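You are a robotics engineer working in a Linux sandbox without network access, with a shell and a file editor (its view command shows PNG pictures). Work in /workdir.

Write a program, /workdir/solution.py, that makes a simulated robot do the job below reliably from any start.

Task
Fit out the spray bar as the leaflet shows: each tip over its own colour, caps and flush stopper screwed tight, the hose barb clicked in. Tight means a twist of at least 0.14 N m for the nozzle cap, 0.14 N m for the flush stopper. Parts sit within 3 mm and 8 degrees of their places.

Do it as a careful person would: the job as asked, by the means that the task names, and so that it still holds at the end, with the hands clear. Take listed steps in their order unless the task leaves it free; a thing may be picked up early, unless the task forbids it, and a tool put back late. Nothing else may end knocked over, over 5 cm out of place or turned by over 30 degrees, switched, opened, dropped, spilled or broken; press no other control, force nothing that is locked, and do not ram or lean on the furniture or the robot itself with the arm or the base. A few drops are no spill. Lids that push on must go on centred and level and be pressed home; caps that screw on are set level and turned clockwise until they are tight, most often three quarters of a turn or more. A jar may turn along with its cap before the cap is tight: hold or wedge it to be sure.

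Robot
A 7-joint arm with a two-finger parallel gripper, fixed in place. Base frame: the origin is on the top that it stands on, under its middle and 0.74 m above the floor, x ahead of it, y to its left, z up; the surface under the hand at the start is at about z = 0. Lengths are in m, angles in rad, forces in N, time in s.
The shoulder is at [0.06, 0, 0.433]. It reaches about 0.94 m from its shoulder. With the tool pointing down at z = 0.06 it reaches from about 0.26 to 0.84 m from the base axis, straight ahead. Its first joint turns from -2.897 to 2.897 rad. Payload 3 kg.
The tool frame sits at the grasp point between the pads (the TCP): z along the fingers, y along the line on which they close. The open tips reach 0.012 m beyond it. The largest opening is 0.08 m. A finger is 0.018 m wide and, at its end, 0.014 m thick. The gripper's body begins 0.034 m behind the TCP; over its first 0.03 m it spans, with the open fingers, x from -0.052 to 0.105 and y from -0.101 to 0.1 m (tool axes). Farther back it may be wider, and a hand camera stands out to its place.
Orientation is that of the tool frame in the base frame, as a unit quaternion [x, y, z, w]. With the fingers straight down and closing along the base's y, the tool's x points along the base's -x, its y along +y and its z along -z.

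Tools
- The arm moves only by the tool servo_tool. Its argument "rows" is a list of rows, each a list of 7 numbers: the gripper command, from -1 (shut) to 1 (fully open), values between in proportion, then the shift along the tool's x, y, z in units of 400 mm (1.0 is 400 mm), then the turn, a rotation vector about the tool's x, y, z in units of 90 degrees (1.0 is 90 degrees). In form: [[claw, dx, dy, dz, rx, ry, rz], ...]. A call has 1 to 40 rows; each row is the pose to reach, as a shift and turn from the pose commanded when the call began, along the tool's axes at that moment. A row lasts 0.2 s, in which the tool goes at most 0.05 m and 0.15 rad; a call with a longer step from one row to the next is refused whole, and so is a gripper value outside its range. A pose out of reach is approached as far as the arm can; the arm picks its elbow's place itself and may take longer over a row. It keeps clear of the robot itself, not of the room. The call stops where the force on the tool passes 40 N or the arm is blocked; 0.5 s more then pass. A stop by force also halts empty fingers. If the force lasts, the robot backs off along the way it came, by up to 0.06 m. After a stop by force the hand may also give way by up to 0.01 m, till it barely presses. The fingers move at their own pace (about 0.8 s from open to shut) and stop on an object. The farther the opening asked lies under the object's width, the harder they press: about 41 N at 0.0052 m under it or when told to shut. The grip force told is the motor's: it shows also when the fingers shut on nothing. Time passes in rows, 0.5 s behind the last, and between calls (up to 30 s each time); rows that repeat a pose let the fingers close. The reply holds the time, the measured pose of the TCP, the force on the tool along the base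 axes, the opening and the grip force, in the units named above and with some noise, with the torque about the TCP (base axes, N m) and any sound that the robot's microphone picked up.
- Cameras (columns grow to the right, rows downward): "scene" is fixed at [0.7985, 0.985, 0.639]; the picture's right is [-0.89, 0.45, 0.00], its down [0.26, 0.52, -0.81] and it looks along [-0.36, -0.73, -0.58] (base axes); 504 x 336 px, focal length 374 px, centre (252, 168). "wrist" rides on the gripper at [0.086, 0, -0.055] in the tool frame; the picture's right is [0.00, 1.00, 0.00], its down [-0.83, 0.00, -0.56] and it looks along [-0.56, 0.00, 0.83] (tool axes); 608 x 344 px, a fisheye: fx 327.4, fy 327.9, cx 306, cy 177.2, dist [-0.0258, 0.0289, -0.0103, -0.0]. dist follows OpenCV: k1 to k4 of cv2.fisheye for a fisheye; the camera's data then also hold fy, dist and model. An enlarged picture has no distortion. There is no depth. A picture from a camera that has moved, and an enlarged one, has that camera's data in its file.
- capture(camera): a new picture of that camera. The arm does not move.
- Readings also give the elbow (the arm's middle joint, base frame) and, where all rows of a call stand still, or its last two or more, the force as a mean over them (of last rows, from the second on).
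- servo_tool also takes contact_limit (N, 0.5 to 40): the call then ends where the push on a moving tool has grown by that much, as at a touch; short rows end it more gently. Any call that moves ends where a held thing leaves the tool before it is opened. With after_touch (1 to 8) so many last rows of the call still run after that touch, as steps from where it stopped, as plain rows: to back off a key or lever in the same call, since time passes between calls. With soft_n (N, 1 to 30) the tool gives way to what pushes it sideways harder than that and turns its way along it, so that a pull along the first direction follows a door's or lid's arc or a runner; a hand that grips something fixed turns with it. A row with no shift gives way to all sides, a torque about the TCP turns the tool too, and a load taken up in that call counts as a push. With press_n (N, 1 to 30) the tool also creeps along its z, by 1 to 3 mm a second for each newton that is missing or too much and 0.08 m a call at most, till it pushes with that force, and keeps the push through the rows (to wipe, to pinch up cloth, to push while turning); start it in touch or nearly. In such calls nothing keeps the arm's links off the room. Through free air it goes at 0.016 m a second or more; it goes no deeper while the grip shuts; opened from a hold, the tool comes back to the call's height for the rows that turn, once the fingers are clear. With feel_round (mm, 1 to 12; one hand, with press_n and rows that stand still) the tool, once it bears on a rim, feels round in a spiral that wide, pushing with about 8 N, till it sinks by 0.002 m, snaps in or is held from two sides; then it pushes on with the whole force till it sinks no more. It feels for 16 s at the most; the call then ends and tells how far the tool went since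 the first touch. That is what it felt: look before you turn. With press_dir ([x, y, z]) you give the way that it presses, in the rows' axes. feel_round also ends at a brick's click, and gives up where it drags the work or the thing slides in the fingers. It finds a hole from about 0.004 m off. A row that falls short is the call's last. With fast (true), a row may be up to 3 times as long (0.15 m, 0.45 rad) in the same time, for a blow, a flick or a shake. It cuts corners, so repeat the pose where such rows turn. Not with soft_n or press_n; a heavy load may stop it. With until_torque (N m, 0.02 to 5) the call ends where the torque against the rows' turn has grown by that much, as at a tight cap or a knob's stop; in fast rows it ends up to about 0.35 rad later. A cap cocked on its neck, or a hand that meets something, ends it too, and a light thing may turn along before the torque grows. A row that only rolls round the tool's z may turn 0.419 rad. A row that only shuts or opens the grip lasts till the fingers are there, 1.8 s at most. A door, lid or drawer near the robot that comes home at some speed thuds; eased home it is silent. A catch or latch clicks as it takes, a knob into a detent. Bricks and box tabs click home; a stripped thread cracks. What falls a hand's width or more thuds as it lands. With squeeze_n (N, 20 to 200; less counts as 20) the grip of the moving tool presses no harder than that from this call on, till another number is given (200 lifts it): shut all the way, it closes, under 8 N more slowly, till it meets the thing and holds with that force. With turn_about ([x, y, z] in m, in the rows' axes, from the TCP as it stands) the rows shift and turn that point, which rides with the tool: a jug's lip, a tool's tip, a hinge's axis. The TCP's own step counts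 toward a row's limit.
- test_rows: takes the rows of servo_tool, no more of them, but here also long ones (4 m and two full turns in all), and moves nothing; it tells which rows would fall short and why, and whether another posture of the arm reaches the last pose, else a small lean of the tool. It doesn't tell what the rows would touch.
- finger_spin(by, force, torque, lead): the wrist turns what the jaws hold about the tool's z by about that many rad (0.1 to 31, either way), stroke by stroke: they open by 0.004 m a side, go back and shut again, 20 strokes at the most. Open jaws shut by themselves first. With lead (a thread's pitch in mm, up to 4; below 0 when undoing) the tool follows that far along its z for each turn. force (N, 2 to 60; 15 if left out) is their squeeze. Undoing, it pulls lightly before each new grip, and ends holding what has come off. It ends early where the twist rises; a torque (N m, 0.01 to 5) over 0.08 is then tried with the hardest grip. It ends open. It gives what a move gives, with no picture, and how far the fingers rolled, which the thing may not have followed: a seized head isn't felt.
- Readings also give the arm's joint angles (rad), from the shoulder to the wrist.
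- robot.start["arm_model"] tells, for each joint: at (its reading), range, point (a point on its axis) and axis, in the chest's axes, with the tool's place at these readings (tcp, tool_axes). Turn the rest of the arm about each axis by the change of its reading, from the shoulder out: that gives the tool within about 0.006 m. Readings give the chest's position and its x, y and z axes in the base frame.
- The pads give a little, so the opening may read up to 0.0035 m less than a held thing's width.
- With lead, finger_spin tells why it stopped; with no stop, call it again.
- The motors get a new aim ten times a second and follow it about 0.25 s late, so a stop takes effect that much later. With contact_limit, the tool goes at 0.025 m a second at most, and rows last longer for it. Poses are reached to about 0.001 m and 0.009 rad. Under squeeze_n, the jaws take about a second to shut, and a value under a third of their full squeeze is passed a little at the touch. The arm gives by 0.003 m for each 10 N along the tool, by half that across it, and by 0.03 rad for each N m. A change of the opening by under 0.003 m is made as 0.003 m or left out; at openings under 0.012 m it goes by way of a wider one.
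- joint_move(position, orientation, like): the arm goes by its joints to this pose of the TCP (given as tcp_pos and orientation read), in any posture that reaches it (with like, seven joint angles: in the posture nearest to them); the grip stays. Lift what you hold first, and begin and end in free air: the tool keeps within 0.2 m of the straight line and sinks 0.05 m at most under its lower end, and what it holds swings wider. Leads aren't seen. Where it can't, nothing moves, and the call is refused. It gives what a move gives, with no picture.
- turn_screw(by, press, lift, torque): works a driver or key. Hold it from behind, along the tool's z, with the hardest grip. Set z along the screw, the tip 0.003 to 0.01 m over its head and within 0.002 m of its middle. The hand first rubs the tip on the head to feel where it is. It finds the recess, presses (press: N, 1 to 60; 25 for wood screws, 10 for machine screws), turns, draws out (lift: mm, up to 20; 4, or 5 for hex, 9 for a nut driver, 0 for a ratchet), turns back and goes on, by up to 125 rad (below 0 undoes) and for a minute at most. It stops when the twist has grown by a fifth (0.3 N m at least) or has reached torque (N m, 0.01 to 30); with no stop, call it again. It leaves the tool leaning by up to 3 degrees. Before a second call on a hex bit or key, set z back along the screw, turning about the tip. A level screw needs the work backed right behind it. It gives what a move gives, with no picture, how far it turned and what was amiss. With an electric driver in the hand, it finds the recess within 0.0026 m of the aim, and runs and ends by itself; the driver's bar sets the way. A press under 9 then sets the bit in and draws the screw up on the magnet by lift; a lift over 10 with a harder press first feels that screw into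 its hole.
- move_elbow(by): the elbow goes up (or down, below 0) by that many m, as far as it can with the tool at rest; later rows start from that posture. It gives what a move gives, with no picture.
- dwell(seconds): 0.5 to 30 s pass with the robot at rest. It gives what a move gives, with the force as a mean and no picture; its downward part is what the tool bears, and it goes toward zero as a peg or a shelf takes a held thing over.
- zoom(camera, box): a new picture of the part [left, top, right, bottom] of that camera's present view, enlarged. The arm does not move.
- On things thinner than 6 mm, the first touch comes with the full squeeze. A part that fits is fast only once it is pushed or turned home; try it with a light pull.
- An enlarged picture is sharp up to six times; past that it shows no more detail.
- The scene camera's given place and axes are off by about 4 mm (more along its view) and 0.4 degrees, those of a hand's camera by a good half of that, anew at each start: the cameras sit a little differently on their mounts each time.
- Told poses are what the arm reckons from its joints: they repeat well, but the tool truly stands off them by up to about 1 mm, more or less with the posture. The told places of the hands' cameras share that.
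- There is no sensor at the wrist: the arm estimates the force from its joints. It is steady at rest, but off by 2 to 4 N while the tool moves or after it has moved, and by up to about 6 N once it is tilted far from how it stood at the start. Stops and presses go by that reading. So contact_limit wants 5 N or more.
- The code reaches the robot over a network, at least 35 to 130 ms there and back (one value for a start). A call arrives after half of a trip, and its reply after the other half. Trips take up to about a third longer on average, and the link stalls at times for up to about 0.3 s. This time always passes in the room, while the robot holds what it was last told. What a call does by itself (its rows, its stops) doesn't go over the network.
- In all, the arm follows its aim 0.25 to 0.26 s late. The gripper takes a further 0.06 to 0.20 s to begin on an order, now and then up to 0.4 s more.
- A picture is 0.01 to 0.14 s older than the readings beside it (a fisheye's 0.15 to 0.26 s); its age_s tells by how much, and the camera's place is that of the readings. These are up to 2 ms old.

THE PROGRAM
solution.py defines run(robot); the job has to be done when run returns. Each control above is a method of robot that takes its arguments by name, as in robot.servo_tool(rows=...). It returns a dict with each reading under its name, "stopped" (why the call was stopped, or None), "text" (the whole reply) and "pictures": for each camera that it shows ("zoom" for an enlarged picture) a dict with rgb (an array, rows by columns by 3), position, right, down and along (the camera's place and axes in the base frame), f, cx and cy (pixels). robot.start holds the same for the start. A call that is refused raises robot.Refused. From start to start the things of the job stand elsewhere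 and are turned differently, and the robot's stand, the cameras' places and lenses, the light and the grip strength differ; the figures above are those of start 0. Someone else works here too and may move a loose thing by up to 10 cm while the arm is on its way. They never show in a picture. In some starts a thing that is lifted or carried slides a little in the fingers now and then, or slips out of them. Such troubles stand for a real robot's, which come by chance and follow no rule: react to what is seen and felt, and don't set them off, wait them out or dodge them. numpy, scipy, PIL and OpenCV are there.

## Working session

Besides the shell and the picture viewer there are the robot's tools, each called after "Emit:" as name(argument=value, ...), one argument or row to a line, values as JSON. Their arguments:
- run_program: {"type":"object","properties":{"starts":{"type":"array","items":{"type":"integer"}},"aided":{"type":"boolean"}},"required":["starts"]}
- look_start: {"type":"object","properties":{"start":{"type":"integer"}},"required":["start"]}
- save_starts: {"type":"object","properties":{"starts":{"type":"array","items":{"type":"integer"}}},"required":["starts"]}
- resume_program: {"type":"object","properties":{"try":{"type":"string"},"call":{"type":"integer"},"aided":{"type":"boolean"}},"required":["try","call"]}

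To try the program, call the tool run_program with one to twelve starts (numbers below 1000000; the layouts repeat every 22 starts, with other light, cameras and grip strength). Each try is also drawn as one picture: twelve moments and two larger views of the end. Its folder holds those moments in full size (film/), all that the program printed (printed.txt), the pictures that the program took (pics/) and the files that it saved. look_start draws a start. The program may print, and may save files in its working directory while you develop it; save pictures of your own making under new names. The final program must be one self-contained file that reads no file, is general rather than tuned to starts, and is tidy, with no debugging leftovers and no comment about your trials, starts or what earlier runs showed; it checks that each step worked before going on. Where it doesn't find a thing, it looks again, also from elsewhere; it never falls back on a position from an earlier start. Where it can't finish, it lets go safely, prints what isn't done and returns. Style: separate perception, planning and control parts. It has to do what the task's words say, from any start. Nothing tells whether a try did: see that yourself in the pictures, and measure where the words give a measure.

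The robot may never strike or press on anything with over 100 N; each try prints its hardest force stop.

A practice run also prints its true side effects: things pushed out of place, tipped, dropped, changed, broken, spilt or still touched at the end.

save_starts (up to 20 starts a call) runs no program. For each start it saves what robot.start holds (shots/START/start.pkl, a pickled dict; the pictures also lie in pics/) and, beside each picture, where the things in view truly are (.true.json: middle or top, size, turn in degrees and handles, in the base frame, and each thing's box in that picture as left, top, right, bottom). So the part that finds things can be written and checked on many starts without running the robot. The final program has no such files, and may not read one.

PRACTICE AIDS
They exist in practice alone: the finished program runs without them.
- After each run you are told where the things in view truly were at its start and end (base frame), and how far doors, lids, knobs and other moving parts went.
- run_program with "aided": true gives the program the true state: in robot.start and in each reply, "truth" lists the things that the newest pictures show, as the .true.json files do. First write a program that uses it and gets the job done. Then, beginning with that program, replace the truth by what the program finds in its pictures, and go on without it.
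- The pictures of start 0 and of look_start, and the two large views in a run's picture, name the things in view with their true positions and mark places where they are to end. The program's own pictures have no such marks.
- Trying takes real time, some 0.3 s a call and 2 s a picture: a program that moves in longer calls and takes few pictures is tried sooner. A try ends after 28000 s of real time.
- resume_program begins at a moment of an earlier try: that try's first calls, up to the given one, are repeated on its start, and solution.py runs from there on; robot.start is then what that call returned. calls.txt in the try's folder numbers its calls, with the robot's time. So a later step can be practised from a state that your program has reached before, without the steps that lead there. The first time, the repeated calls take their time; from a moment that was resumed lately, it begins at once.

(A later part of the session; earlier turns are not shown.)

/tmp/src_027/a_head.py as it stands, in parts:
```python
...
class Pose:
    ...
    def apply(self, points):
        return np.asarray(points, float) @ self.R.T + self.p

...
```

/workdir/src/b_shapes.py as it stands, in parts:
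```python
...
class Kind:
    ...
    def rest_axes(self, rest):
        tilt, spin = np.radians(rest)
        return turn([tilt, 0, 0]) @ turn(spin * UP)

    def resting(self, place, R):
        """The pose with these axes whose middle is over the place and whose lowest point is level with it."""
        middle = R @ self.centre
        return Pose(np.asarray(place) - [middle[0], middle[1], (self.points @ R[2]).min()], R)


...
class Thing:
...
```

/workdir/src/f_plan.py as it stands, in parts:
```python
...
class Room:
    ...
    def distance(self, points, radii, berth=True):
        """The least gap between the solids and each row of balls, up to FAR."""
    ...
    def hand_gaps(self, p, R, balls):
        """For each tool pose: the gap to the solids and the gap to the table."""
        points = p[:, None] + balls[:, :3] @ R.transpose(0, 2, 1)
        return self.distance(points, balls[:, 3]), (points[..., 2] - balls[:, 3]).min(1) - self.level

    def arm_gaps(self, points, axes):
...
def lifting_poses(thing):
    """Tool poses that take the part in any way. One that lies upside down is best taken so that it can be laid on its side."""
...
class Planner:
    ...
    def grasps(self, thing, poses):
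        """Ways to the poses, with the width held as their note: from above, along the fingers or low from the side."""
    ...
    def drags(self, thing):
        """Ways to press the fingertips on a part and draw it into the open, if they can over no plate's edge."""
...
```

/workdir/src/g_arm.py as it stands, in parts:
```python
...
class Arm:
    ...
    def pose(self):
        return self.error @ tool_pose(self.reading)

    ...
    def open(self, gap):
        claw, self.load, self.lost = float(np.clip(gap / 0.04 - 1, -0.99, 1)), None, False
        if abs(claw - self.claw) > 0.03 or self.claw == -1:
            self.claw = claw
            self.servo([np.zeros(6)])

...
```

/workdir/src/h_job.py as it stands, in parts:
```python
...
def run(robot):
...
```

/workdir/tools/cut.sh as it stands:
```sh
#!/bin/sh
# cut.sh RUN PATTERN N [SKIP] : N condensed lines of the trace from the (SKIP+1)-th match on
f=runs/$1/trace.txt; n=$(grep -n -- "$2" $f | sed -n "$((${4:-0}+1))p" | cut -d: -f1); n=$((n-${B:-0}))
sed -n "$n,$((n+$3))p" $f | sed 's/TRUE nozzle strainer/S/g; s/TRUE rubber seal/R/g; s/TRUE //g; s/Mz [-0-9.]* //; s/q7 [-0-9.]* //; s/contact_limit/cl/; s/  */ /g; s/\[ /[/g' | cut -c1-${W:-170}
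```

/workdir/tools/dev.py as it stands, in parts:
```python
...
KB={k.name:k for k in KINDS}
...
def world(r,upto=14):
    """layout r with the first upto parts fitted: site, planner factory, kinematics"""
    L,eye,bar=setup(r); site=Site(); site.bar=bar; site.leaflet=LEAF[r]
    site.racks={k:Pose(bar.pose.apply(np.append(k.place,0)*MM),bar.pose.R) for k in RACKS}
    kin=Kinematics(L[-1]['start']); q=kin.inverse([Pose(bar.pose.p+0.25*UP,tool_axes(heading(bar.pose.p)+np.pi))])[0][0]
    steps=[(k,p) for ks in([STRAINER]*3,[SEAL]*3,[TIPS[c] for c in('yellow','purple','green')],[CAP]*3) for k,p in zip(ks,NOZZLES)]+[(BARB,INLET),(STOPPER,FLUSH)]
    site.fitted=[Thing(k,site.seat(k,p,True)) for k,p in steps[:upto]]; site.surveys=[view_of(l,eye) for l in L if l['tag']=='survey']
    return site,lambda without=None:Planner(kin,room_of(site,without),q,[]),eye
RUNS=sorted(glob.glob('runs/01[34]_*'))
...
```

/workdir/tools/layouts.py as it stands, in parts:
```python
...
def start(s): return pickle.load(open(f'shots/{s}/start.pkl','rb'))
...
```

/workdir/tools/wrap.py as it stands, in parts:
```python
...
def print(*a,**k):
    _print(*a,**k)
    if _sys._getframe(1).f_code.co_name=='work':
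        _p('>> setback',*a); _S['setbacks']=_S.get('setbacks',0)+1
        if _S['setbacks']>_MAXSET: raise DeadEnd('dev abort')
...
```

```bash
cd /workdir && cat src/d_find.py src/e_kin.py
```

```text
@dataclass(eq=False)
class Bar:
    pose: Pose
    paints: dict             # each nozzle's knob colour

    def mouth(self, port, depth=0.0):
        """The point on a port's axis, so many mm under its rim."""
        return self.pose.apply(np.array([port.along, 0, port.top - depth]) * MM)

    @property
    def solids(self):
        return [(piece, self.pose) for piece in BAR]

    @property
    def level(self):
        return self.pose.p[2]


def from_above(views, points, image_of, hiding=()):
    """The mean of what the views show at the points, and whether any of them shows it."""
    total, count = 0.0, 0.0
    for view in views:
        seen = (~view.cover(view.fingers + list(hiding), 3)).astype(np.float32)
        pixels = view.project(points)
        total, count = total + sample(image_of(view) * seen, pixels), count + sample(seen, pixels)
    return (total / np.maximum(count, 0.5)).astype(np.float32), count > 0.5


def level_grid(middle, half, cell):
    ticks = np.arange(-round(half / cell), round(half / cell) + 1) * cell
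    return middle + np.stack([*np.meshgrid(ticks, ticks), np.zeros((len(ticks),) * 2)], -1)


def find_bar(views):
    """Finds the long dark body with three coloured knobs on one side, to about a centimetre."""
    cell, paints = 4 * MM, [paint for paint in HUES if paint in TIPS]
    grid, local = level_grid(np.array([0, 0, 0.04]), 1.1, cell), level_grid(np.zeros(3), 0.24, cell)
    dark, _ = from_above(views, grid, lambda v: v.evidence("dark"))
    colour, _ = from_above(views, grid, lambda v: np.max([v.evidence(paint) for paint in paints], axis=0))
    best = (0.0, None)
    for angle in np.radians(np.arange(0, 360, 2)):
        x, y, _ = np.moveaxis(local @ turn(angle * UP), -1, 0)
        body = (np.abs(x) < 0.2) & (np.abs(y) < 0.012)
        beside = (np.abs(x) < 0.235) & (np.abs(np.abs(y) - 0.03) < 0.01) | (np.abs(np.abs(x) - 0.225) < 0.012) & (np.abs(y) < 0.02)
        knobs = np.any([np.hypot(x - p.along * MM, y - KNOB[1]) < 0.007 for p in NOZZLES], axis=0)
        score = (cv2.filter2D(dark, -1, body / body.sum() - beside / beside.sum())
                 + cv2.filter2D(colour, -1, 0.5 * knobs / knobs.sum()))
        _, top, _, (u, v) = cv2.minMaxLoc(score)
        if top > best[0]:
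            best = (top, Pose(grid[v, u] * [1, 1, 0], turn(angle * UP)))
    return Bar(best[1], {}) if best[0] > 0.75 else None


def read_knob(views, bar, port):
    patch = level_grid(bar.pose.apply(KNOB + [port.along * MM, 0, 0.008]), 0.008, MM)
    shares = {paint: from_above(views, patch, lambda v: v.evidence(paint))[0].mean() for paint in TIPS}
    paint = max(shares, key=shares.get)
    return paint if shares[paint] > 0.25 else None


@dataclass(eq=False)
class Sighting:
    """A port's bore as seen from one posture of the arm: its middle in the camera's axes."""
    port: Port
    view: View
    posture: np.ndarray
    place: np.ndarray


def find_bore(view, bar, port, reach):
    """The middle of an empty port's black disc (camera's axes), if that shows within reach of where it should be."""
    middle, circle = bar.mouth(port, CHAMFER), ring(port.bore * MM, 0, 72)
    grid = level_grid(middle, reach + 10 * MM, 0.25 * MM)
    radius = np.linalg.norm(level_grid(np.zeros(3), 9 * MM, 0.25 * MM), axis=-1) / MM - port.bore
    disc, rim = radius < 0, (radius > 0.3) & (radius < 2.5)
    light = np.minimum(sample(view.tone[..., 2], view.project(grid)), -0.9)
    _, contrast, _, (u, v) = cv2.minMaxLoc(cv2.filter2D(light, -1, rim / rim.sum() - disc / disc.sum()))
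    middle, scale = grid[v, u], view.scale(middle)
    for span in (1.2 * MM, 0.6 * MM, 0.4 * MM):
        pixels = view.project(middle + circle)
        along = unit(np.roll(pixels, -1, 0) - np.roll(pixels, 1, 0))
        normals = along[:, ::-1] * [1, -1]
        normals *= np.sign(np.sum(normals * (pixels - pixels.mean(0))))
        offsets, clear = find_edges(view, "bore", pixels, normals, span * scale)
        J = np.column_stack([normals, np.sum(normals * (pixels - pixels.mean(0)), axis=1)]) * clear[:, None]
        move = least_squares(lambda m: J @ m - offsets * clear, np.zeros(3), loss="cauchy", f_scale=0.1 * MM * scale).x
        distance = np.linalg.norm(middle - view.camera.p) / (1 + move[2])
        middle = view.camera.p + distance * view.rays(view.project(middle) + move[:2])
    agreed = np.mean((clear > 0.5) & (np.abs(J @ move - offsets * clear) < 0.25 * MM * scale))
    return view.camera.local(middle) if contrast > 0.2 and agreed > 0.5 else None


def find_pads(view):
    """The pads' edges that a view shows clearly: a point on each (tool's frame), and the plane through it and the camera (its axes)."""
    marks = []
    for side, edge in itertools.product((1, -1), PAD_EDGES):
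        points = (np.linspace(*edge, 12) + [0, view.gap / 2, 0]) * [1, side, 1]
        pixels = view.project(view.tool.apply(points))
        normal = side * unit(pixels[-1] - pixels[0])[::-1] * [1, -1]
        scale = view.scale(view.tool.apply(points[5]))
        offsets, clear = find_edges(view, "black", pixels, np.tile(normal, (12, 1)), 1.5 * MM * scale)
        if view.holds(pixels, 12).all() and clear.mean() > 0.9 and offsets.std() < 0.15 * MM * scale:
            rays = view.rays(pixels[[0, -1]] + np.median(offsets) * normal) @ view.camera.R
            marks.append((points.mean(0), unit(np.cross(*rays))))
    return marks


def calibrate(eye, kinematics, bar, sightings, marks):
    """Finds the camera's true seat on the hand, the errors of the joints' readings and the bar's place, all together.

    Returns these, and how far each sighting disagrees with them.
    """
    def unpack(x):
        return eye.told @ Pose(x[:3], turn(x[3:6])), x[6:13], Bar(Pose(bar.pose.p * [1, 1, 0] + x[13:16], turn(x[16] * UP) @ bar.pose.R), bar.paints)

    def misfit(x):
        mount, offsets, trial = unpack(x)
        errors = [x / spread, [mount.local(point) @ plane / (0.1 * MM) for point, plane in marks]]
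        for s, error in zip(sightings, kinematics.errors([s.posture for s in sightings], offsets)):
            place = (error @ s.view.tool @ mount).local(trial.mouth(s.port, CHAMFER))
            errors.append((place[:2] / place[2] - s.place[:2] / s.place[2]) * place[2] / (0.15 * MM))
        return np.concatenate(errors)

    spread = np.concatenate([[2.5 * MM, 2.5 * MM, 4 * MM], [0.004] * 3, [0.001] * 4, [0.002] * 3, [0.05, 0.05, 0.3 * MM, 0.2]])
    solution = least_squares(misfit, np.zeros(len(spread)), x_scale=spread, loss="soft_l1", f_scale=2.5)
    return *unpack(solution.x), np.linalg.norm(solution.fun[len(spread) + len(marks):].reshape(-1, 2), axis=1) * 0.15 * MM


def find_leaflet(views, bar):
    """The leaflet stands on the table and faces the bar. Finds the pose that covers its paper best."""
    def probes(border):
        across, up = np.meshgrid(np.linspace(-1, 1, 9), np.linspace(0, 1, 5))
        half, side = LEAFLET_WIDTH / 2, np.array([1.0, 0, 0])
        lower = np.linspace(-half + border, half - border, 16)[:, None] * side
        flank = np.linspace(0.1, 0.9, 8)[:, None] * LEAFLET_SLOPE
        inner = [lower + border * unit(LEAFLET_SLOPE)] + [flank + s * (half - border) * side for s in (-1, 1)]
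        outer = [lower + [0, border, 0]] + [flank + s * (half + border) * side for s in (-1, 1)]
        return np.vstack(inner + outer), np.repeat([1.0, -1.0], 32)

    def best_of(places, angles, border):
        points, signs = probes(border)
        scores = np.zeros((len(angles), len(places)))
        for view in views:
            vote = (view.evidence("paper") - view.evidence("table")) * ~view.cover(view.fingers)
            vote = cv2.GaussianBlur(vote, (0, 0), 0.3 * border * view.scale(bar.pose.p))
            for score, angle in zip(scores, angles):
                score += sample(vote, view.project(places[:, None] + points @ turn(angle * UP).T)) @ signs
        a, p = np.unravel_index(np.argmax(scores), scores.shape)
        return scores[a, p], places[p], angles[a]

    places = level_grid(bar.pose.p, 0.45, 0.02).reshape(-1, 3)
    facing = [(places[(bar.pose.p - places) @ flat(angle + np.pi / 2) > 0.05], [angle]) for angle in np.radians(np.arange(0, 360, 8))]
    score, place, angle = max((best_of(*choice, 0.025) for choice in facing), key=lambda found: found[0])
    for step in (6 * MM, 2 * MM):
        score, place, angle = best_of(level_grid(place, 4 * step, step).reshape(-1, 3), angle + 3 * step * np.arange(-4, 5), 3 * MM + step)
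    return Pose(place, turn(angle * UP)) if score > 20 else None


def find_rack(views, bar, rack):
    """The pose in which the rack's plate covers a grey patch on the table best, or None.

    If the pictures bear out its drawn place beside the bar, that is the more exact.
    """
    size, pose = np.array(rack.size) * MM / 2, Pose(bar.pose.p + PLATE * UP, bar.pose.R)
    for reach, cell, border in ((0.5, 3 * MM, 9 * MM), (0.11, 0.5 * MM, 2 * MM)):
        grid = pose.apply(level_grid(np.zeros(3), reach, cell))
        vote, _ = from_above(views, grid, lambda view: 1 - 2 * soft((view.tone[..., 1] + 0.13) / 0.13), STAND + bar.solids)
        beyond = (np.abs(level_grid(np.zeros(3), size.max() + border, cell)[..., :2]) - size).max(-1)
        weights = np.where(np.abs(beyond) < border, -np.clip(2 * beyond / cell, -1, 1), 0)
        _, score, _, (u, v) = cv2.minMaxLoc(cv2.filter2D(vote, -1, weights / np.abs(weights).sum(), borderType=cv2.BORDER_CONSTANT))
        if score < 0.2:
            return None
        pose = Pose(grid[v, u], pose.R)
    seen, drawn = pose.shifted(-PLATE * UP), Pose(bar.pose.apply(np.append(rack.place, 0) * MM), pose.R)
    return drawn if seen.gap_to(drawn)[0] < 4 * MM else seen


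def fit_firmly(views, thing, firm, loose, **options):
    """Fits with the firm spread, unless the loose one explains the pictures clearly better."""
    first = fit(views, thing, firm, **options)
    second = fit(views, thing, loose, **options) if first.match < 0.9 else first
    return second if second.match > first.match + 0.08 else first


def crossing(views, points):
    """Where the views' lines of sight through the points meet, and by how much they miss each other."""
    origins = np.array([view.camera.p for view in views])
    across = np.array([np.eye(3) - np.outer(ray, ray) for ray in unit(np.array(points) - origins)])
    point = np.linalg.solve(across.sum(0) + 1e-3 * np.eye(3), np.einsum("nij,nj->i", across, origins) + 1e-3 * points[0])
    return point, np.linalg.norm(np.einsum("nij,nj->ni", across, point - origins), axis=1).max()


def looming(solids, level):
    """Those of the solids that may hide a part which rests at that level. It shows in front of lower ones, and of the racks."""
    return [(piece, pose) for piece, pose in solids
            if pose.apply(piece.points)[:, 2].max() > level + 2 * MM and not any(piece in rack.pieces for rack in RACKS)]


def identify(views, kind, place, others, reach, rests=None):
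    """The likeliest way in which a part of the kind lies within reach of the place."""
    hidden = [view.cover(looming(others, place[2]), 0.8 * MM * view.scale(place)) for view in views]
    found = []
    for rest in rests or kind.rests:
        guesses = [search(view, kind, resting_poses(kind, rest, place), reach, mask) for view, mask in zip(views, hidden)]
        guess = max(guesses, key=lambda thing: thing.match)
        if guess.match > 0.3:
            middle, miss = crossing(views, [thing.middle for thing in guesses])
            if miss < 2.5 * MM and min(thing.match for thing in guesses) > 0.3:
                guess = Thing(kind, guess.pose.shifted(middle - guess.middle), guess.match)
            thing = fit_firmly(views, guess, (4 * MM, 4 * MM, 4 * MM, 0.005, 0.005, 0.2), (4 * MM, 4 * MM, 4 * MM, 0.08, 0.08, 0.2), others=others)
            usual = 1.0 if rest == kind.rests[0] else 0.92
            found.append(Thing(kind, thing.pose, np.sqrt(thing.match * guess.match) * usual * marks_agree(views, thing)))
    return max(found, key=lambda thing: thing.match, default=None)


def marks_agree(views, thing):
    """A cap's outline is the same either way up; its closed end shows a small dark hole in a plain face."""
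    if thing.kind is not CAP or abs(thing.pose.axis[2]) < 0.8:
        return 1.0
    height = 20 * MM if thing.pose.axis[2] > 0 else 0
    hole, face, rim = (np.mean([np.median(sample(view.tone[..., 2], view.project(thing.pose.apply(ring(radius * MM, height)))))
                                for view in views]) for radius in (5, 9.5, 13.4))
    closed = face - hole > 0.15 and abs(face - rim) < 0.15
    return 1.0 if closed == (height > 0) else 0.7


def spot(view, kind, level, others, rests):
    """All parts of the kind that a view shows in one of these rests, clear of the known solids."""
    hidden = view.cover(looming(others, level) + view.fingers, 1.5 * MM * view.scale(view.on_level(view.frame / 2, level)) + 1)
    mask = (view.evidence(kind.paint) > 0.5) & ~hidden
    count, labels, stats, middles = cv2.connectedComponentsWithStats(mask.astype(np.uint8))
    things = []
    for label in sorted(range(1, count), key=lambda label: -stats[label, cv2.CC_STAT_AREA]):
        place = view.on_level(middles[label], level + min(kind.centre[2], 0.01)) * [1, 1, 0] + level * UP
        share = stats[label, cv2.CC_STAT_AREA] / (kind.size * view.scale(place)) ** 2
        red, yellow, _ = np.median(view.tone[labels == label], axis=0) if 0.25 < share < 6 else (np.nan,) * 3
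        if not 0.25 < share < 6 or (kind.paint in ("brass", "yellow") and (red - 0.1 * yellow > 0.07) != (kind.paint == "brass")):
            continue
        thing = identify([view], kind, place, others, 0.8 * kind.size + 6 * MM, rests)
        if thing and thing.match > 0.4 and all(np.linalg.norm(thing.middle - t.middle) > kind.size for t in things):
            things.append(thing)
    return things


def visible_share(view, thing, others):
    """How much of a thing's outline the view can show."""
    return len(outline(view, thing, others)[0]) * 0.7 * MM / (4.5 * thing.kind.size)


def is_gone(view, thing, others):
    """Whether the view has a clear sight of a thing's place, and shows none of its paint there."""
    if view.camera.local(thing.middle)[2] < 0.05 or not view.holds(view.project(thing.pose.apply(thing.kind.points))).all():
        return False
    painted = view.cover([(piece, pose) for piece, pose in thing.solids if piece.paint])
    shown = painted & ~view.cover(looming(others, thing.floor) + view.fingers, 2)
    return shown.sum() > 0.5 * painted.sum() and view.evidence(thing.kind.paint)[shown].mean() < 0.1


def paint_agrees(view, thing, others):
    """How well the pixels in a thing's paint agree with those where it should show among the others, within 2 mm."""
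    cell = 0.3 * MM * view.scale(thing.middle)
    pixels = view.project(thing.middle) + cell * np.stack(np.meshgrid(*[np.arange(-80, 81)] * 2), -1)
    rays, solids = view.rays(pixels[7:-7, 7:-7]).reshape(-1, 3), thing.solids + list(others) + view.fingers
    entries = np.array([piece.entry(pose.local(view.camera.p), rays @ pose.R) for piece, pose in solids])
    painted = np.array([piece.paint == thing.kind.paint for piece, _ in solids])
    expected = (painted[entries.argmin(0)] & np.isfinite(entries.min(0))).reshape(147, 147).astype(np.float32)
    seen = (sample(view.evidence(thing.kind.paint), pixels) > 0.5).astype(np.float32)
    both = cv2.matchTemplate(seen, expected, cv2.TM_CCORR).max()
    return both / max(expected.sum() + seen.sum() - both, 1)


def fit_in_hand(view, load):
    """Where a held part truly sits in the fingers, given where it was thought to; it may have slid or swung."""
    axes, thing = view.tool.R, Thing(load.kind, view.tool @ load.pose)
    if load.kind is SEAL:
        tight, loose = (0.15 * MM, 0.3 * MM, 1.5 * MM, 0.04, 0.008, 0.03), (0.3 * MM, 0.4 * MM, 2.5 * MM, 0.25, 0.1, 0.05)
    else:
        tight, loose = (0.4 * MM, 0.3 * MM, 0.3 * MM, 0.02, 0.008, 0.03), (1.5 * MM, 0.4 * MM, 1.5 * MM, 0.03, 0.1, 0.05)
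    best = firm = fit([view], thing, tight, axes, reach=2.5 * MM)
    for tries, (swing, x, z) in enumerate(itertools.product((0, -0.2, 0.2, -0.45, 0.45), (0, -4 * MM, 4 * MM), (0, -4 * MM, 4 * MM))):
        if best.match > (0.72 if tries else 0.9):
            break
        start = thing.pose.turned(swing * axes[:, 1], view.tool.apply([0, 0, 0.006])).shifted(axes @ [x, 0, z])
        other = fit([view], Thing(load.kind, start), loose, axes, reach=2.5 * MM)
        if other.match > max(best.match + 0.08, min(0.75, firm.match + 0.25)) and other.match * len(outline(view, other, ())[0]) > 22:
            best = other
    return in_hand(best, view.tool) if best.match > 0.5 else load


def in_hand(thing, tool):
    return Thing(thing.kind, tool.inverse() @ thing.pose, thing.match)


def squared(load):
    """A part that lies nearly square to the pads is set quite square by them."""
    axis = load.pose.axis
    if abs(axis[1]) > 0.15:
        return load
    return Thing(load.kind, load.pose.turned(np.cross(axis, unit(axis * [1, 0, 1])), np.array([0, 0, 0.006])))


def seal_state(view, seal, site, port):
    """Whether the blue of the strainer shows the seal "flat" or "askew" on it, or "missing"; None if it is unclear."""
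    strainer, = site.on(port)
    body = [(piece, pose) for piece, pose in site.bar.solids if np.linalg.norm(pose.apply(piece.points.mean(0)) - seal.middle) < 0.06]
    hanging = [seal.pose.turned(0.5 * flat(angle), seal.middle).shifted(3.9 * MM * UP) for angle in np.radians(np.arange(0, 360, 45))]
    scores = {"flat": paint_agrees(view, strainer, body + seal.solids),
              "askew": max(paint_agrees(view, strainer, body + Thing(SEAL, pose).solids) for pose in hanging) - 0.05,
              "missing": paint_agrees(view, strainer, body) + 0.03}
    state = max(scores, key=scores.get)
    return state if scores[state] > 0.4 else None


def sits_right(view, thing, site):
    """The part as the view shows it, if it sits level where it should; else None."""
    spread, seen = (0.4 * MM, 0.4 * MM, 2 * MM, 0.03, 0.03, 0.15), Thing(thing.kind, thing.pose, 0.0)
    for spin in np.radians((0, 20, -20, 40, -40, 60, -60, 80, -80) if thing.kind.winged else (0,)):
        if seen.match < 0.8:
            other = fit([view], Thing(thing.kind, thing.pose.turned(spin * UP)), spread, others=site.fixtures, reach=2.5 * MM)
            seen = max(seen, other, key=lambda found: found.match)
    off = seen.pose.p - thing.pose.p
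    if seen.match > 0.55 and np.hypot(*off[:2]) < 2 * MM and abs(off[2]) < 2 * MM and angle_between(seen.pose.axis, UP) < 0.1:
        return Thing(thing.kind, Pose(thing.pose.p, turn(heading(seen.pose.R[:, 0]) * UP)), seen.match)
    return None


REACH = 1.02


class Site:
    """What is known of the workplace so far."""

    def __init__(self):
        self.bar, self.leaflet, self.racks = None, None, {}
        self.loose, self.fitted = [], []
        self.unchecked = {}      # for a port, the part on top of it that isn't yet known to be home
        self.misses = []         # the tool's poses in grasps that failed

    @property
    def furniture(self):
        return STAND + self.bar.solids + [(piece, pose) for rack, pose in self.racks.items() for piece in rack.pieces]

    @property
    def fixtures(self):
        """The solids that stay where they are, and may hide a loose part."""
        leaflet = [(LEAFLET, self.leaflet)] if self.leaflet else []
        return self.furniture + leaflet + [solid for thing in self.fitted for solid in thing.solids]

    def on(self, port):
        """The parts that are fitted on a port."""
        return [thing for thing in self.fitted if np.linalg.norm((thing.middle - self.bar.mouth(port))[:2]) < 0.01]

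    def floors(self, thing):
        """The heights at which a part may rest where it is: the table's, and a rack's within its reach."""
        near = any(np.all(np.abs(pose.local(thing.middle)[:2]) < np.array(rack.size) * MM / 2 + thing.kind.size) for rack, pose in self.racks.items())
        return self.bar.level + np.array([0] + [PLATE] * near + [SHOULDER] * (near and thing.kind is SEAL))

    def around(self, thing):
        """The solids near a thing, without its own."""
        near = [other for other in self.loose if other is not thing and np.linalg.norm(other.middle - thing.middle) < 0.1]
        return self.fixtures + [solid for other in near for solid in other.solids]

    def distrust(self):
        """Counts the parts that lie loosely on top of the nozzles as unchecked again."""
        for port in NOZZLES:
            parts = self.on(port)
            if parts and parts[-1].kind is not CAP and port not in self.unchecked:
                self.fitted.remove(self.unchecked.setdefault(port, parts[-1]))

    def seat(self, kind, port, home=False):
        return Pose(self.bar.mouth(port, port.top - kind.heights[1 + home]), np.eye(3))

    def note(self, thing):
        """Adds a part, in place of those that were seen there before."""
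        same = [other for other in self.loose if np.linalg.norm((other.middle - thing.middle)[:2]) < max(other.kind.size, thing.kind.size)]
        if all(other.kind is thing.kind or other.match < thing.match for other in same):
            self.loose = [other for other in self.loose if other not in same] + [thing]

    def take_in(self, view, missing=None):
        """Notes the parts that a view shows, and forgets those that it shows to be gone.

        Dark nooks look much like a seal on edge, so such a one is looked for only while a seal is missing.
        """
        self.loose = [thing for thing in self.loose if not is_gone(view, thing, self.around(thing))]
        for kind in KINDS:
            rests = kind.rests[:1] if kind is SEAL and kind is not missing else kind.rests
            for thing in spot(view, kind, self.bar.level + (0.01 if kind is SEAL else 0.002), self.fixtures, rests):
                if thing.match > (0.7 if kind is SEAL else 0.55) and np.hypot(*thing.middle[:2]) < REACH:
                    self.note(thing)

    def forget(self, thing):
        self.loose = [other for other in self.loose if other is not thing]


# ---------------------------------------------------------------------------- planning

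def stacked(poses):
    return np.array([pose.p for pose in poses]), np.array([pose.R for pose in poses])


class Kinematics:
    """Forward and inverse kinematics, for many postures at once."""

    def __init__(self, start):
        model = start["arm_model"]
        chest = Pose(np.array(start["chest position"]), np.array(start["chest axes"]).T)
        self.at = np.array(model["at"])
        self.low, self.high = np.array(model["range"]).T
        self.points = chest.apply(model["point"])
        self.axes = unit(np.array(model["axis"]) @ chest.R.T)
        self.tool = chest @ Pose(np.array(model["tcp"]), Rotation.from_matrix(np.transpose(model["tool_axes"])).as_matrix())
        self.skew = np.array([np.cross(np.eye(3), a) for a in self.axes])

    def forward(self, q):
        """Tool places, tool axes, and a point on and the way of each joint's axis."""
        q = np.atleast_2d(q) - self.at
        n = len(q)
        R, t = np.tile(np.eye(3), (n, 1, 1)), np.zeros((n, 3))
        points, axes = np.empty((n, 7, 3)), np.empty((n, 7, 3))
        for j, K in enumerate(self.skew):
            points[:, j], axes[:, j] = R @ self.points[j] + t, R @ self.axes[j]
            a = q[:, j, None, None]
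            R = R @ (np.eye(3) + np.sin(a) * K + (1 - np.cos(a)) * (K @ K))
            t = points[:, j] - R @ self.points[j]
        return R @ self.tool.p + t, R @ self.tool.R, points, axes

    def inverse(self, poses, seed=None, free=lambda q: True):
        """Postures for the poses, near the seed or with the elbow as high as is free, and which of them hold."""
        p, R = stacked(poses)
        if seed is not None:
            return self._solve(p, R, np.broadcast_to(seed, (len(p), 7)))
        q, strain = np.zeros((len(p), 7)), np.full(len(p), np.inf)
        for swivel, flip in ((0, 0), (0, 2.4), (0, -2.4), (0.8, 0), (-0.8, 0)):
            left = np.flatnonzero(strain > 0.4)
            if len(left):
                found, ok = self._solve(p[left], R[left], self._guess(p[left], R[left], swivel, flip))
                better = ok & free(found) & (self.strain(found) < strain[left])
                q[left[better]], strain[left[better]] = found[better], self.strain(found[better])
        return q, strain < np.inf

    def errors(self, postures, offsets):
        """For each posture, the motion from the told pose of the tool to its true one, given the joints' errors."""
        told, true = (map(Pose, *self.forward(np.add(postures, extra))[:2]) for extra in (0, offsets))
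        return [b @ a.inverse() for a, b in zip(told, true)]

    def spare_reach(self, p, R):
        """How much further the arm could stretch towards each pose."""
        shoulder, elbow, wrist = self.points[1::2]
        (x, y, z), away = self.tool.local(wrist), np.einsum("nij,ni->nj", R, shoulder - p)
        length = np.linalg.norm(elbow - shoulder) + np.linalg.norm(wrist - elbow)
        return length - np.hypot(np.hypot(away[:, 0], away[:, 1]) - np.hypot(x, y), away[:, 2] - z)

    def idle_motion(self, q):
        """For each posture, the way in which the joints can move while the tool stays still."""
        tool, _, points, axes = self.forward(q)
        return np.linalg.svd(np.concatenate([np.cross(axes, tool[:, None] - points), axes], 2))[0][:, :, -1]

    def strain(self, q):
        """How near the postures come to the joints' stops, or to a sideways elbow."""
        slack = np.minimum(q - self.low, self.high - q)
        return np.sum(np.maximum(0, 1 - slack / 0.3) ** 2, axis=-1) + 0.3 * q[..., 2] ** 2

    def _solve(self, p, R, q):
        low, high = self.low + 0.06, self.high - 0.06
        q = np.clip(q, low, high)
        rest = q.copy()
        for step in range(60):
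            tp, tR, points, axes = self.forward(q)
            error = np.hstack([p - tp, 0.3 * rotvec_of(R @ tR.transpose(0, 2, 1))])
            size = np.linalg.norm(error, axis=1)
            if step == 59 or (step > 8 and size.max() < 1e-4):
                break
            J = np.concatenate([np.cross(axes, tp[:, None] - points), 0.3 * axes], 2).transpose(0, 2, 1)
            error *= np.minimum(1, 0.1 / np.maximum(size, 1e-9))[:, None]
            pull = np.zeros_like(q)
            if step < 40:
                pull[:, 2] = 0.3 * (rest[:, 2] - q[:, 2])
                pull += 0.5 * (np.clip(q, low + 0.15, high - 0.15) - q)
            free = np.ones_like(q)
            for _ in range(2):
                Jf = J * free[:, None]
                gain = Jf.transpose(0, 2, 1) @ np.linalg.inv(Jf @ Jf.transpose(0, 2, 1) + 1e-4 * np.eye(6))
                move = pull * free + (gain @ (error[..., None] - Jf @ pull[..., None]))[..., 0]
                free = free * ~(((q <= low) & (move < 0)) | ((q >= high) & (move > 0)))
            q = np.clip(q + np.clip(move, -0.4, 0.4), low, high)
        return q, size < 5e-4

    def _guess(self, p, R, swivel, flip):
        """Rough postures for the poses, with the elbow swung aside by swivel and the wrist turned over by flip."""
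        wrist = p - 0.207 * R[:, :, 2] - self.points[0]
        swing = np.arctan2(wrist[:, 1], wrist[:, 0])
        out = np.clip((np.hypot(wrist[:, 0], wrist[:, 1]) - 0.25) / 0.5, 0, 1)
        yaw = np.arctan2(-R[:, 1, 0], -R[:, 0, 0])
        middle = (self.low[6] + self.high[6]) / 2
        bend = 0.1 if flip else 0.4 + 0.6 * out
        return np.stack(np.broadcast_arrays(swing - 0.7 * swivel, 0.4 if flip else 1.3 * out - 0.2, swivel, 2.85 - 1.9 * out,
                                            flip - 0.5 * swivel, bend, middle + wrap(swing - yaw - flip - middle)), 1)
```

```bash
cd /workdir && export PYTHONPATH=$PYTHONPATH:. && cat > tools/mem.py <<'EOF'
"""mem.py KIND : peak memory of the is_stuck test"""
exec(open('tools/dev.py').read())
import resource
rss=lambda:resource.getrusage(resource.RUSAGE_SELF).ru_maxrss//1024
kind=KB[sys.argv[1]]
site,pl,eye=world(RUNS[3],0); site.loose=[]
t=Thing(kind,kind.resting(site.bar.pose.apply([0.04,0.045,0]),kind.rest_axes(kind.rests[0]))); site.loose=[t]
a=rss(); t0=time.time(); P=list(lifting_poses(t)); b=rss(); t1=time.time()
w=next(pl(t).grasps(t,P),None); c=rss(); t2=time.time()
w2=next(pl(t).drags(t),None)
print(kind.name,len(P),'MB',a,b,c,rss(),'s %.1f %.1f %.1f'%(t1-t0,t2-t1,time.time()-t2),w and round(w.cost,2),w2 and round(w2.cost,2))
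EOF
for k in cap "flush stopper" "hose barb" strainer "green tip" seal; do python3 tools/mem.py "$k"; done
```

```text
cap 5943 MB 536 536 713 1779 s 1.3 15.7 24.6 4.28 1.26
flush stopper 1064 MB 537 537 537 537 s 0.8 2.6 4.0 4.72 0.8
hose barb 2053 MB 537 537 537 587 s 1.0 4.7 7.4 2.04 0.38
strainer 5581 MB 537 537 974 974 s 0.9 14.8 2.3 1.41 1.33
green tip 3998 MB 536 536 713 713 s 0.6 10.1 1.8 1.34 1.52
seal 252 MB 537 537 537 802 s 0.3 0.7 9.3 11.82 6.83
```

```bash
cd /workdir && export PYTHONPATH=$PYTHONPATH:. && python3 - <<'EOF'
from tools.ed import sub
sub('f_plan.py','''        points = p[:, None] + balls[:, :3] @ R.transpose(0, 2, 1)
        return self.distance(points, balls[:, 3]), (points[..., 2] - balls[:, 3]).min(1) - self.level
''','''        gaps, heights = np.empty((2, len(p)))
        for batch in (slice(first, first + 128) for first in range(0, len(p), 128)):
            points = p[batch, None] + balls[:, :3] @ R[batch].transpose(0, 2, 1)
            gaps[batch], heights[batch] = self.distance(points, balls[:, 3]), (points[..., 2] - balls[:, 3]).min(1) - self.level
        return gaps, heights
''')
EOF
cat > tools/mem.py <<'EOF'
"""mem.py KIND : peak memory of the is_stuck test"""
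exec(open('tools/dev.py').read())
import tracemalloc
kind=KB[sys.argv[1]]
site,pl,eye=world(RUNS[3],0); site.loose=[]
t=Thing(kind,kind.resting(site.bar.pose.apply([0.04,0.045,0]),kind.rest_axes(kind.rests[0]))); site.loose=[t]
if len(sys.argv)>2: tracemalloc.start()
def pk():
    r=tracemalloc.get_traced_memory()[1]>>20; tracemalloc.reset_peak(); return r
t0=time.time(); P=list(lifting_poses(t)); b=pk(); t1=time.time()
w=next(pl(t).grasps(t,P),None); c=pk(); t2=time.time()
w2=next(pl(t).drags(t),None)
print(kind.name,len(P),'MB',b,c,pk(),'s %.1f %.1f %.1f'%(t1-t0,t2-t1,time.time()-t2),w and round(w.cost,2),w2 and round(w2.cost,2))
EOF
for k in cap strainer seal; do python3 tools/mem.py "$k" & python3 tools/mem.py "$k" m; wait; done
```

```text
cap 5943 MB 0 0 0 s 1.5 26.5 36.5 4.28 1.26
cap 5943 MB 15 57 113 s 3.0 32.2 40.6 4.28 1.26
strainer 5581 MB 0 0 0 s 0.7 25.7 5.0 1.41 1.33
strainer 5581 MB 8 55 26 s 2.0 30.3 3.7 1.41 1.33
seal 252 MB 0 0 0 s 0.3 0.9 15.4 11.82 6.83
seal 252 MB 1 22 53 s 1.3 1.3 18.2 11.82 6.83
```

```bash
cd /workdir && export PYTHONPATH=$PYTHONPATH:. && for k in cap strainer; do python3 tools/mem.py "$k"; done; cat > /tmp/prof.py <<'EOF'
import sys,cProfile,pstats
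sys.argv=['x','cap']
cProfile.run(open('tools/mem.py').read(),'/tmp/p.out')
pstats.Stats('/tmp/p.out').sort_stats('tottime').print_stats(8)
EOF
python3 /tmp/prof.py | tail -16 | cut -c1-150
```

```text
cap 5943 MB 0 0 0 s 1.3 12.9 20.6 4.28 1.26
strainer 5581 MB 0 0 0 s 0.8 12.1 2.3 1.41 1.33
         4117997 function calls (4099909 primitive calls) in 36.277 seconds

   Ordered by: internal time
   List reduced from 2683 to 8 due to restriction <8>

   ncalls  tottime  percall  cumtime  percall filename:lineno(function)
      366   16.821    0.046   29.540    0.081 src/f_plan.py:29(distance)
   116763   11.331    0.000   11.331    0.000 {method 'reduce' of 'numpy.ufunc' objects}
    39007    1.586    0.000    1.586    0.000 {method 'nonzero' of 'numpy.ndarray' objects}
     5720    0.879    0.000    1.435    0.000 src/f_plan.py:140(pinch_poses)
   388734    0.815    0.000    1.040    0.000 src/a_head.py:73(shifted)
        1    0.538    0.538    4.249    4.249 src/f_plan.py:326(drags)
    18785    0.331    0.000    1.024    0.000 src/f_plan.py:164(pressing_poses)
    19444    0.320    0.000    0.323    0.000 src/a_head.py:70(local)
```

```bash
cd /workdir && export PYTHONPATH=$PYTHONPATH:. && B=12 tools/cut.sh 046_start213 ">> setback" 22; echo ======; B=12 tools/cut.sh 046_start218 ">> setback" 20; echo =====; grep -A30 ">> do green" runs/046_start219/trace.txt | grep -c . ; grep "TRUE green" runs/046_start219/trace.txt | tail -1 | cut -c1-250
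```

```text
 #535 view 109 flush stopper [0.36, 0.255, 0.008] tilt114 yaw175.0 z[-0.006, 0.023]
 fit [<view 109>] <flush stopper [360.2 254.8 8.3] fl-0.4 tilt115 yaw85 m0.99> moved [0. 0.1 -0.1]
 #536 servo 21 {'cl': 7} t1050 [361. 262.7 15.9] F [-1.2, 0.1, 1.7] gap 41.9 (3.8s)
 feel_along [[360.9 262.5 75.7] [360.9 262.5 15.7]] -> 0.0000 (3.8s)
 #537 servo 1 {'squeeze_n': 200} t1051 [360.9 262.6 15.8] F [-1.2, 0.0, 1.8] gap 28.9 (1.6s)
 #538 servo 5 t1053 [360.6 262.7 75.9] F [-0.2, 0.8, 1.0] gap 28.9 (2.2s)
 #539 view 110
 in hand <flush stopper [360. 254.7 68.8] fl60.1 tilt114 yaw85 m0.85> moved [-0.4 -0.1 -0.3] [-0. 0.3 0.1] (0.0s)
>> put [280.8 -23.6 58.7] FLUSH
 ! go Setback no free way leads there
 ! put Setback no free way leads there
 ! do Setback no free way leads there
>> setback flush stopper, FLUSH: no free way leads there
>> lay_down [280.8 -23.6 58.7]
 #540 servo 1 t1060 [359.5 263.1 59.4] F [-0.3, -0.2, 1.3] gap 28.9 (6.3s)
 steer dq [0.05 0.04 -0.04 -0.01 -0.06 -0.05 -0.02] qoff 0.02 
 go generator -> <way [359.9 262.8 15.4] c0.3 pitch24 yaw-90 n2 gap37> (12.0s)
 #542 servo 18 {'cl': 7} t1064 [359.7 262.9 15.5] F [-0.9, -0.1, 3.6] gap 28.9 (4.5s)
 feel_along [[359.9 262.8 60.4] [359.9 262.8 14.9]] -> 0.0000 (4.5s)
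 #543 servo 1 t1065 [359.6 262.9 14.9] F [-1.9, 0.6, 1.6] gap 36.9 (0.8s)
 #544 servo 5 t1067 [359.6 262.3 59.6] F [-1.2, -0.2, -0.5] gap 36.9 (1.2s)
>> do flush stopper FLUSH
 #545 servo 8 t1069 [357.4 253. 94.5] F [-0.8, 0.2, -2.4] gap 36.9 (1.9s)
======
 #410 servo 6 t805 [362.4 225.6 78.3] F [0.1, -5.3, 3.2] gap 41.8 (1.3s)
 steer dq [0.24 0.46 -0.22 -0.1 0.01 -0.36 -0.42] qoff 0.31 
 go chain -> <way [362.6 226.7 19. ] c0.9 pitch-0 yaw74 n2 gap42> (6.7s)
 #412 view 94 nozzle cap [0.363, 0.227, 0.01] tilt0 yaw-114.0 z[0.0, 0.02]
 fit [<view 94>] <cap [363.1 227. 10.1] fl0.0 tilt0 yaw66 m0.98> moved [0.5 0.3 0.1]
 #413 servo 21 {'cl': 7} t811 [363.2 226.7 18.9] F [-1.0, -1.8, 1.4] gap 41.8 (3.5s)
 feel_along [[363.1 227. 79.1] [363.1 227. 19.1]] -> 0.0000 (3.5s)
 #414 servo 1 {'squeeze_n': 200} t812 [363.2 226.7 18.9] F [-0.9, -1.9, 1.5] gap 0.0 (1.2s)
 #415 servo 1 t813 [363.2 226.7 18.8] F [-0.9, -1.8, 1.5] gap 42.2 (1.1s)
 #416 servo 6 t815 [363.3 226.6 79. ] F [0.4, -3.9, -2.3] gap 42.2 (1.7s)
 ! pick Setback the fingers missed it
 ! do Setback the fingers missed it
>> setback cap, third nozzle: the fingers missed it
>> do green tip third nozzle
 #417 servo 10 t818 [568.8 269.7 166.6] F [0.0, -2.8, 0.0] gap 42.2 (2.1s)
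 steer dq [-0.09 0.04 0.02 -0.63 0.16 0.67 -0.37] qoff 0.07 
 go [30] -> <way [569.4 270.8 167.2] c0.6 pitch-7 yaw80 n1 gap42> (2.2s)
 #418 view 95 R [0.569, 0.265, 0.081] tilt0 yaw149.0 z[0.079, 0.082] green nozzle tip [0.568, 0.265, 0.09] tilt0 yaw-121.0 z[0.082, 0.097] S [0.569, 0.265, 0.071] tilt0 y
>> check_seat <green tip [569.2 265.6 89.5] fl81.9 tilt0 yaw47 m0.98>
 #419 view 96 R [0.569, 0.265, 0.081] tilt0 yaw149.0 z[0.079, 0.082] green nozzle tip [0.568, 0.265, 0.09] tilt0 yaw-121.0 z[0.082, 0.097] S [0.569, 0.265, 0.071] tilt0 y
 fit [<view 96>] <green tip [568.1 265.8 89.6] fl82.0 tilt1 yaw46 m1.00> moved [-1. 0.3 0.1]
=====
31
     #459 view 99 TRUE green nozzle tip [0.569, 0.265, 0.09] tilt0 yaw97.0 z[0.082, 0.097] TRUE nozzle strainer [0.569, 0.265, 0.071] tilt0 yaw-33.0 z[0.054, 0.087] TRUE nozzle cap [0.569, 0.265, 0.078] tilt0 yaw91.0 z[0.068, 0.088]
```

```bash
cd /workdir && grep -nE ">> (do|pick|put|lay|drag|setback|scan)|left the tool|squeeze_n" runs/046_start210/trace.txt | grep -B3 -A4 "left the tool" | cut -c1-190 | head -70
```

```text
178:>> do strainer first nozzle
193:>> pick <strainer [ 474.1 -673.5   21.7] fl5.1 tilt0 yaw1 m0.90> chain
202:     #92 servo 1 {'squeeze_n': 200} t228 [ 478.2 -673.    45.2] F [-1.1, -1.5, 0.6] Mz 0.05 gap 6.5 q7 -1.255   (0.7s)
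203:     #93 servo 6  t229 [ 477.9 -673.1   86.2] F [0.1, -0.3, -1.8] Mz -0.08 gap 0.0 q7 -1.267  ['stopped in row 5: the held thing left the tool; the commanded pose is now the measured one
209:>> setback strainer, first nozzle: it slipped out of the fingers
210:>> scan [ 0.4784 -0.673   0.1053]
218:>> do strainer first nozzle
231:>> pick <strainer [ 473.7 -673.    21.6] fl5.1 tilt0 yaw-2 m0.79> chain
--
546:>> pick <purple tip [-122.2 -251.6    7.6] fl0.1 tilt0 yaw1 m0.84> chain
558:     #279 servo 1 {'squeeze_n': 200} t566 [-122.  -252.    18.6] F [-0.5, -2.9, 1.8] Mz 0.15 gap 11.1 q7 -0.007   (1.4s)
562:>> put [ 272.2 -435.1   82.1] middle nozzle
571:     #287 servo 18  t578 [ 224.9 -505.1  195.4] F [-1.8, -3.2, -0.2] Mz 0.08 gap 0.0 q7 1.072  ['heard: thud, thud', 'stopped in row 14: the held thing left the tool; the commanded pose 
572:   steer dq [ 1.26 -0.23 -0.76  0.25 -2.19  0.69  1.99] qoff 0.60 stopped in row 14: the held thing left the tool; the commanded pose is now the measured one
573:  ! go Setback stopped on the way: stopped in row 14: the held thing left the tool; the commanded pose is now the measured one
574:  ! put Setback stopped on the way: stopped in row 14: the held thing left the tool; the commanded pose is now the measured one
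575:  ! do Setback stopped on the way: stopped in row 14: the held thing left the tool; the commanded pose is now the measured one
576:>> setback purple tip, middle nozzle: stopped on the way: stopped in row 14: the held thing left the tool; the commanded pose is now the measured one
577:>> scan [ 0.2244 -0.5052  0.1955]
583:>> do seal middle nozzle
591:>> do seal third nozzle
599:>> do yellow tip first nozzle
--
1023:>> do hose barb IN
1041:>> pick <hose barb [ 255.5 -468.4    9.1] fl0.1 tilt90 yaw-80 m0.95> chain
1052:     #560 servo 1 {'squeeze_n': 200} t1131 [ 246.3 -481.6   17. ] F [-0.7, -4.1, 3.2] Mz 0.31 gap 32.1 q7 0.478   (1.0s)
1053:     #561 servo 6  t1133 [ 245.8 -481.1   76.5] F [-1.0, -3.8, -0.5] Mz 0.2 gap 0.0 q7 0.548  ['stopped in row 6: the held thing left the tool; the commanded pose is now the measured on
1059:>> setback hose barb, IN: it slipped out of the fingers
1060:>> scan [ 0.2454 -0.4814  0.0764]
1067:>> do hose barb IN
1083:>> pick <hose barb [ 221.9 -665.8    9.2] fl0.2 tilt90 yaw134 m0.91> chain
1095:     #581 servo 1 {'squeeze_n': 200} t1170 [ 234.1 -659.8   22.5] F [-1.7, -0.8, 1.0] Mz 0.17 gap 8.8 q7 -0.773   (1.2s)
1099:>> lay_down [ 390.9 -553.9   49.1]
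1102:     #585 joint 0  t1181 [ 443.1 -427.5  170.5] F [-0.2, -1.4, -1.3] Mz 0.07 gap 0.0 q7 -0.127 qerr0.09 ['heard: thud', 'stopped: the held thing left the tool; the commanded pose is now
1103:  ! go Setback stopped on the way: the held thing left the tool; the commanded pose is now the measured one
1104:  ! lay_down Setback stopped on the way: the held thing left the tool; the commanded pose is now the measured one
1105:  ! do Setback stopped on the way: the held thing left the tool; the commanded pose is now the measured one
1106:>> setback hose barb, IN: stopped on the way: the held thing left the tool; the commanded pose is now the measured one
1107:>> scan [ 0.4428 -0.4278  0.1706]
1113:>> do hose barb IN
1127:>> pick <hose barb [ 403.4 -473.2    9.2] fl0.2 tilt90 yaw-131 m0.90> chain
1139:     #601 servo 1 {'squeeze_n': 200} t1230 [ 395.3 -483.    14.9] F [-1.6, -2.3, -0.6] Mz 0.11 gap 7.5 q7 -1.798   (1.4s)
--
1234:>> pick <flush stopper [ 351.8 -315.1    8.8] fl0.1 tilt114 yaw-0 m0.84> chain
1246:     #659 servo 1 {'squeeze_n': 200} t1358 [ 360.  -315.    15.7] F [-1.1, -2.2, 0.0] Mz 0.01 gap 28.7 q7 -3.398   (1.5s)
1250:>> put [ 153.4 -316.3   59.1] FLUSH
1251:     #662 servo 18  t1363 [ 275.1 -361.5  318.6] F [-2.1, -0.9, -1.8] Mz -0.03 gap 0.5 q7 -2.628  ['heard: thud', 'stopped in row 14: the held thing left the tool; the commanded pose is
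1252:   steer dq [-0.31 -1.01 -0.03  0.35  0.46  0.29  1.09] qoff 0.26 stopped in row 14: the held thing left the tool; the commanded pose is now the measured one
1253:  ! go Setback stopped on the way: stopped in row 14: the held thing left the tool; the commanded pose is now the measured one
1254:  ! put Setback stopped on the way: stopped in row 14: the held thing left the tool; the commanded pose is now the measured one
1255:  ! do Setback stopped on the way: stopped in row 14: the held thing left the tool; the commanded pose is now the measured one
1256:>> setback flush stopper, FLUSH: stopped on the way: stopped in row 14: the held thing left the tool; the commanded pose is now the measured one
1257:>> scan [ 0.2749 -0.3615  0.3186]
1263:>> do flush stopper FLUSH
1275:>> pick <flush stopper [ 293.2 -327.4    8.7] fl0.0 tilt114 yaw2 m0.92> chain
1288:     #678 servo 1 {'squeeze_n': 200} t1400 [ 301.6 -326.4   15.7] F [-1.8, -1.6, -0.3] Mz 0.15 gap 28.7 q7 1.806   (1.3s)
```

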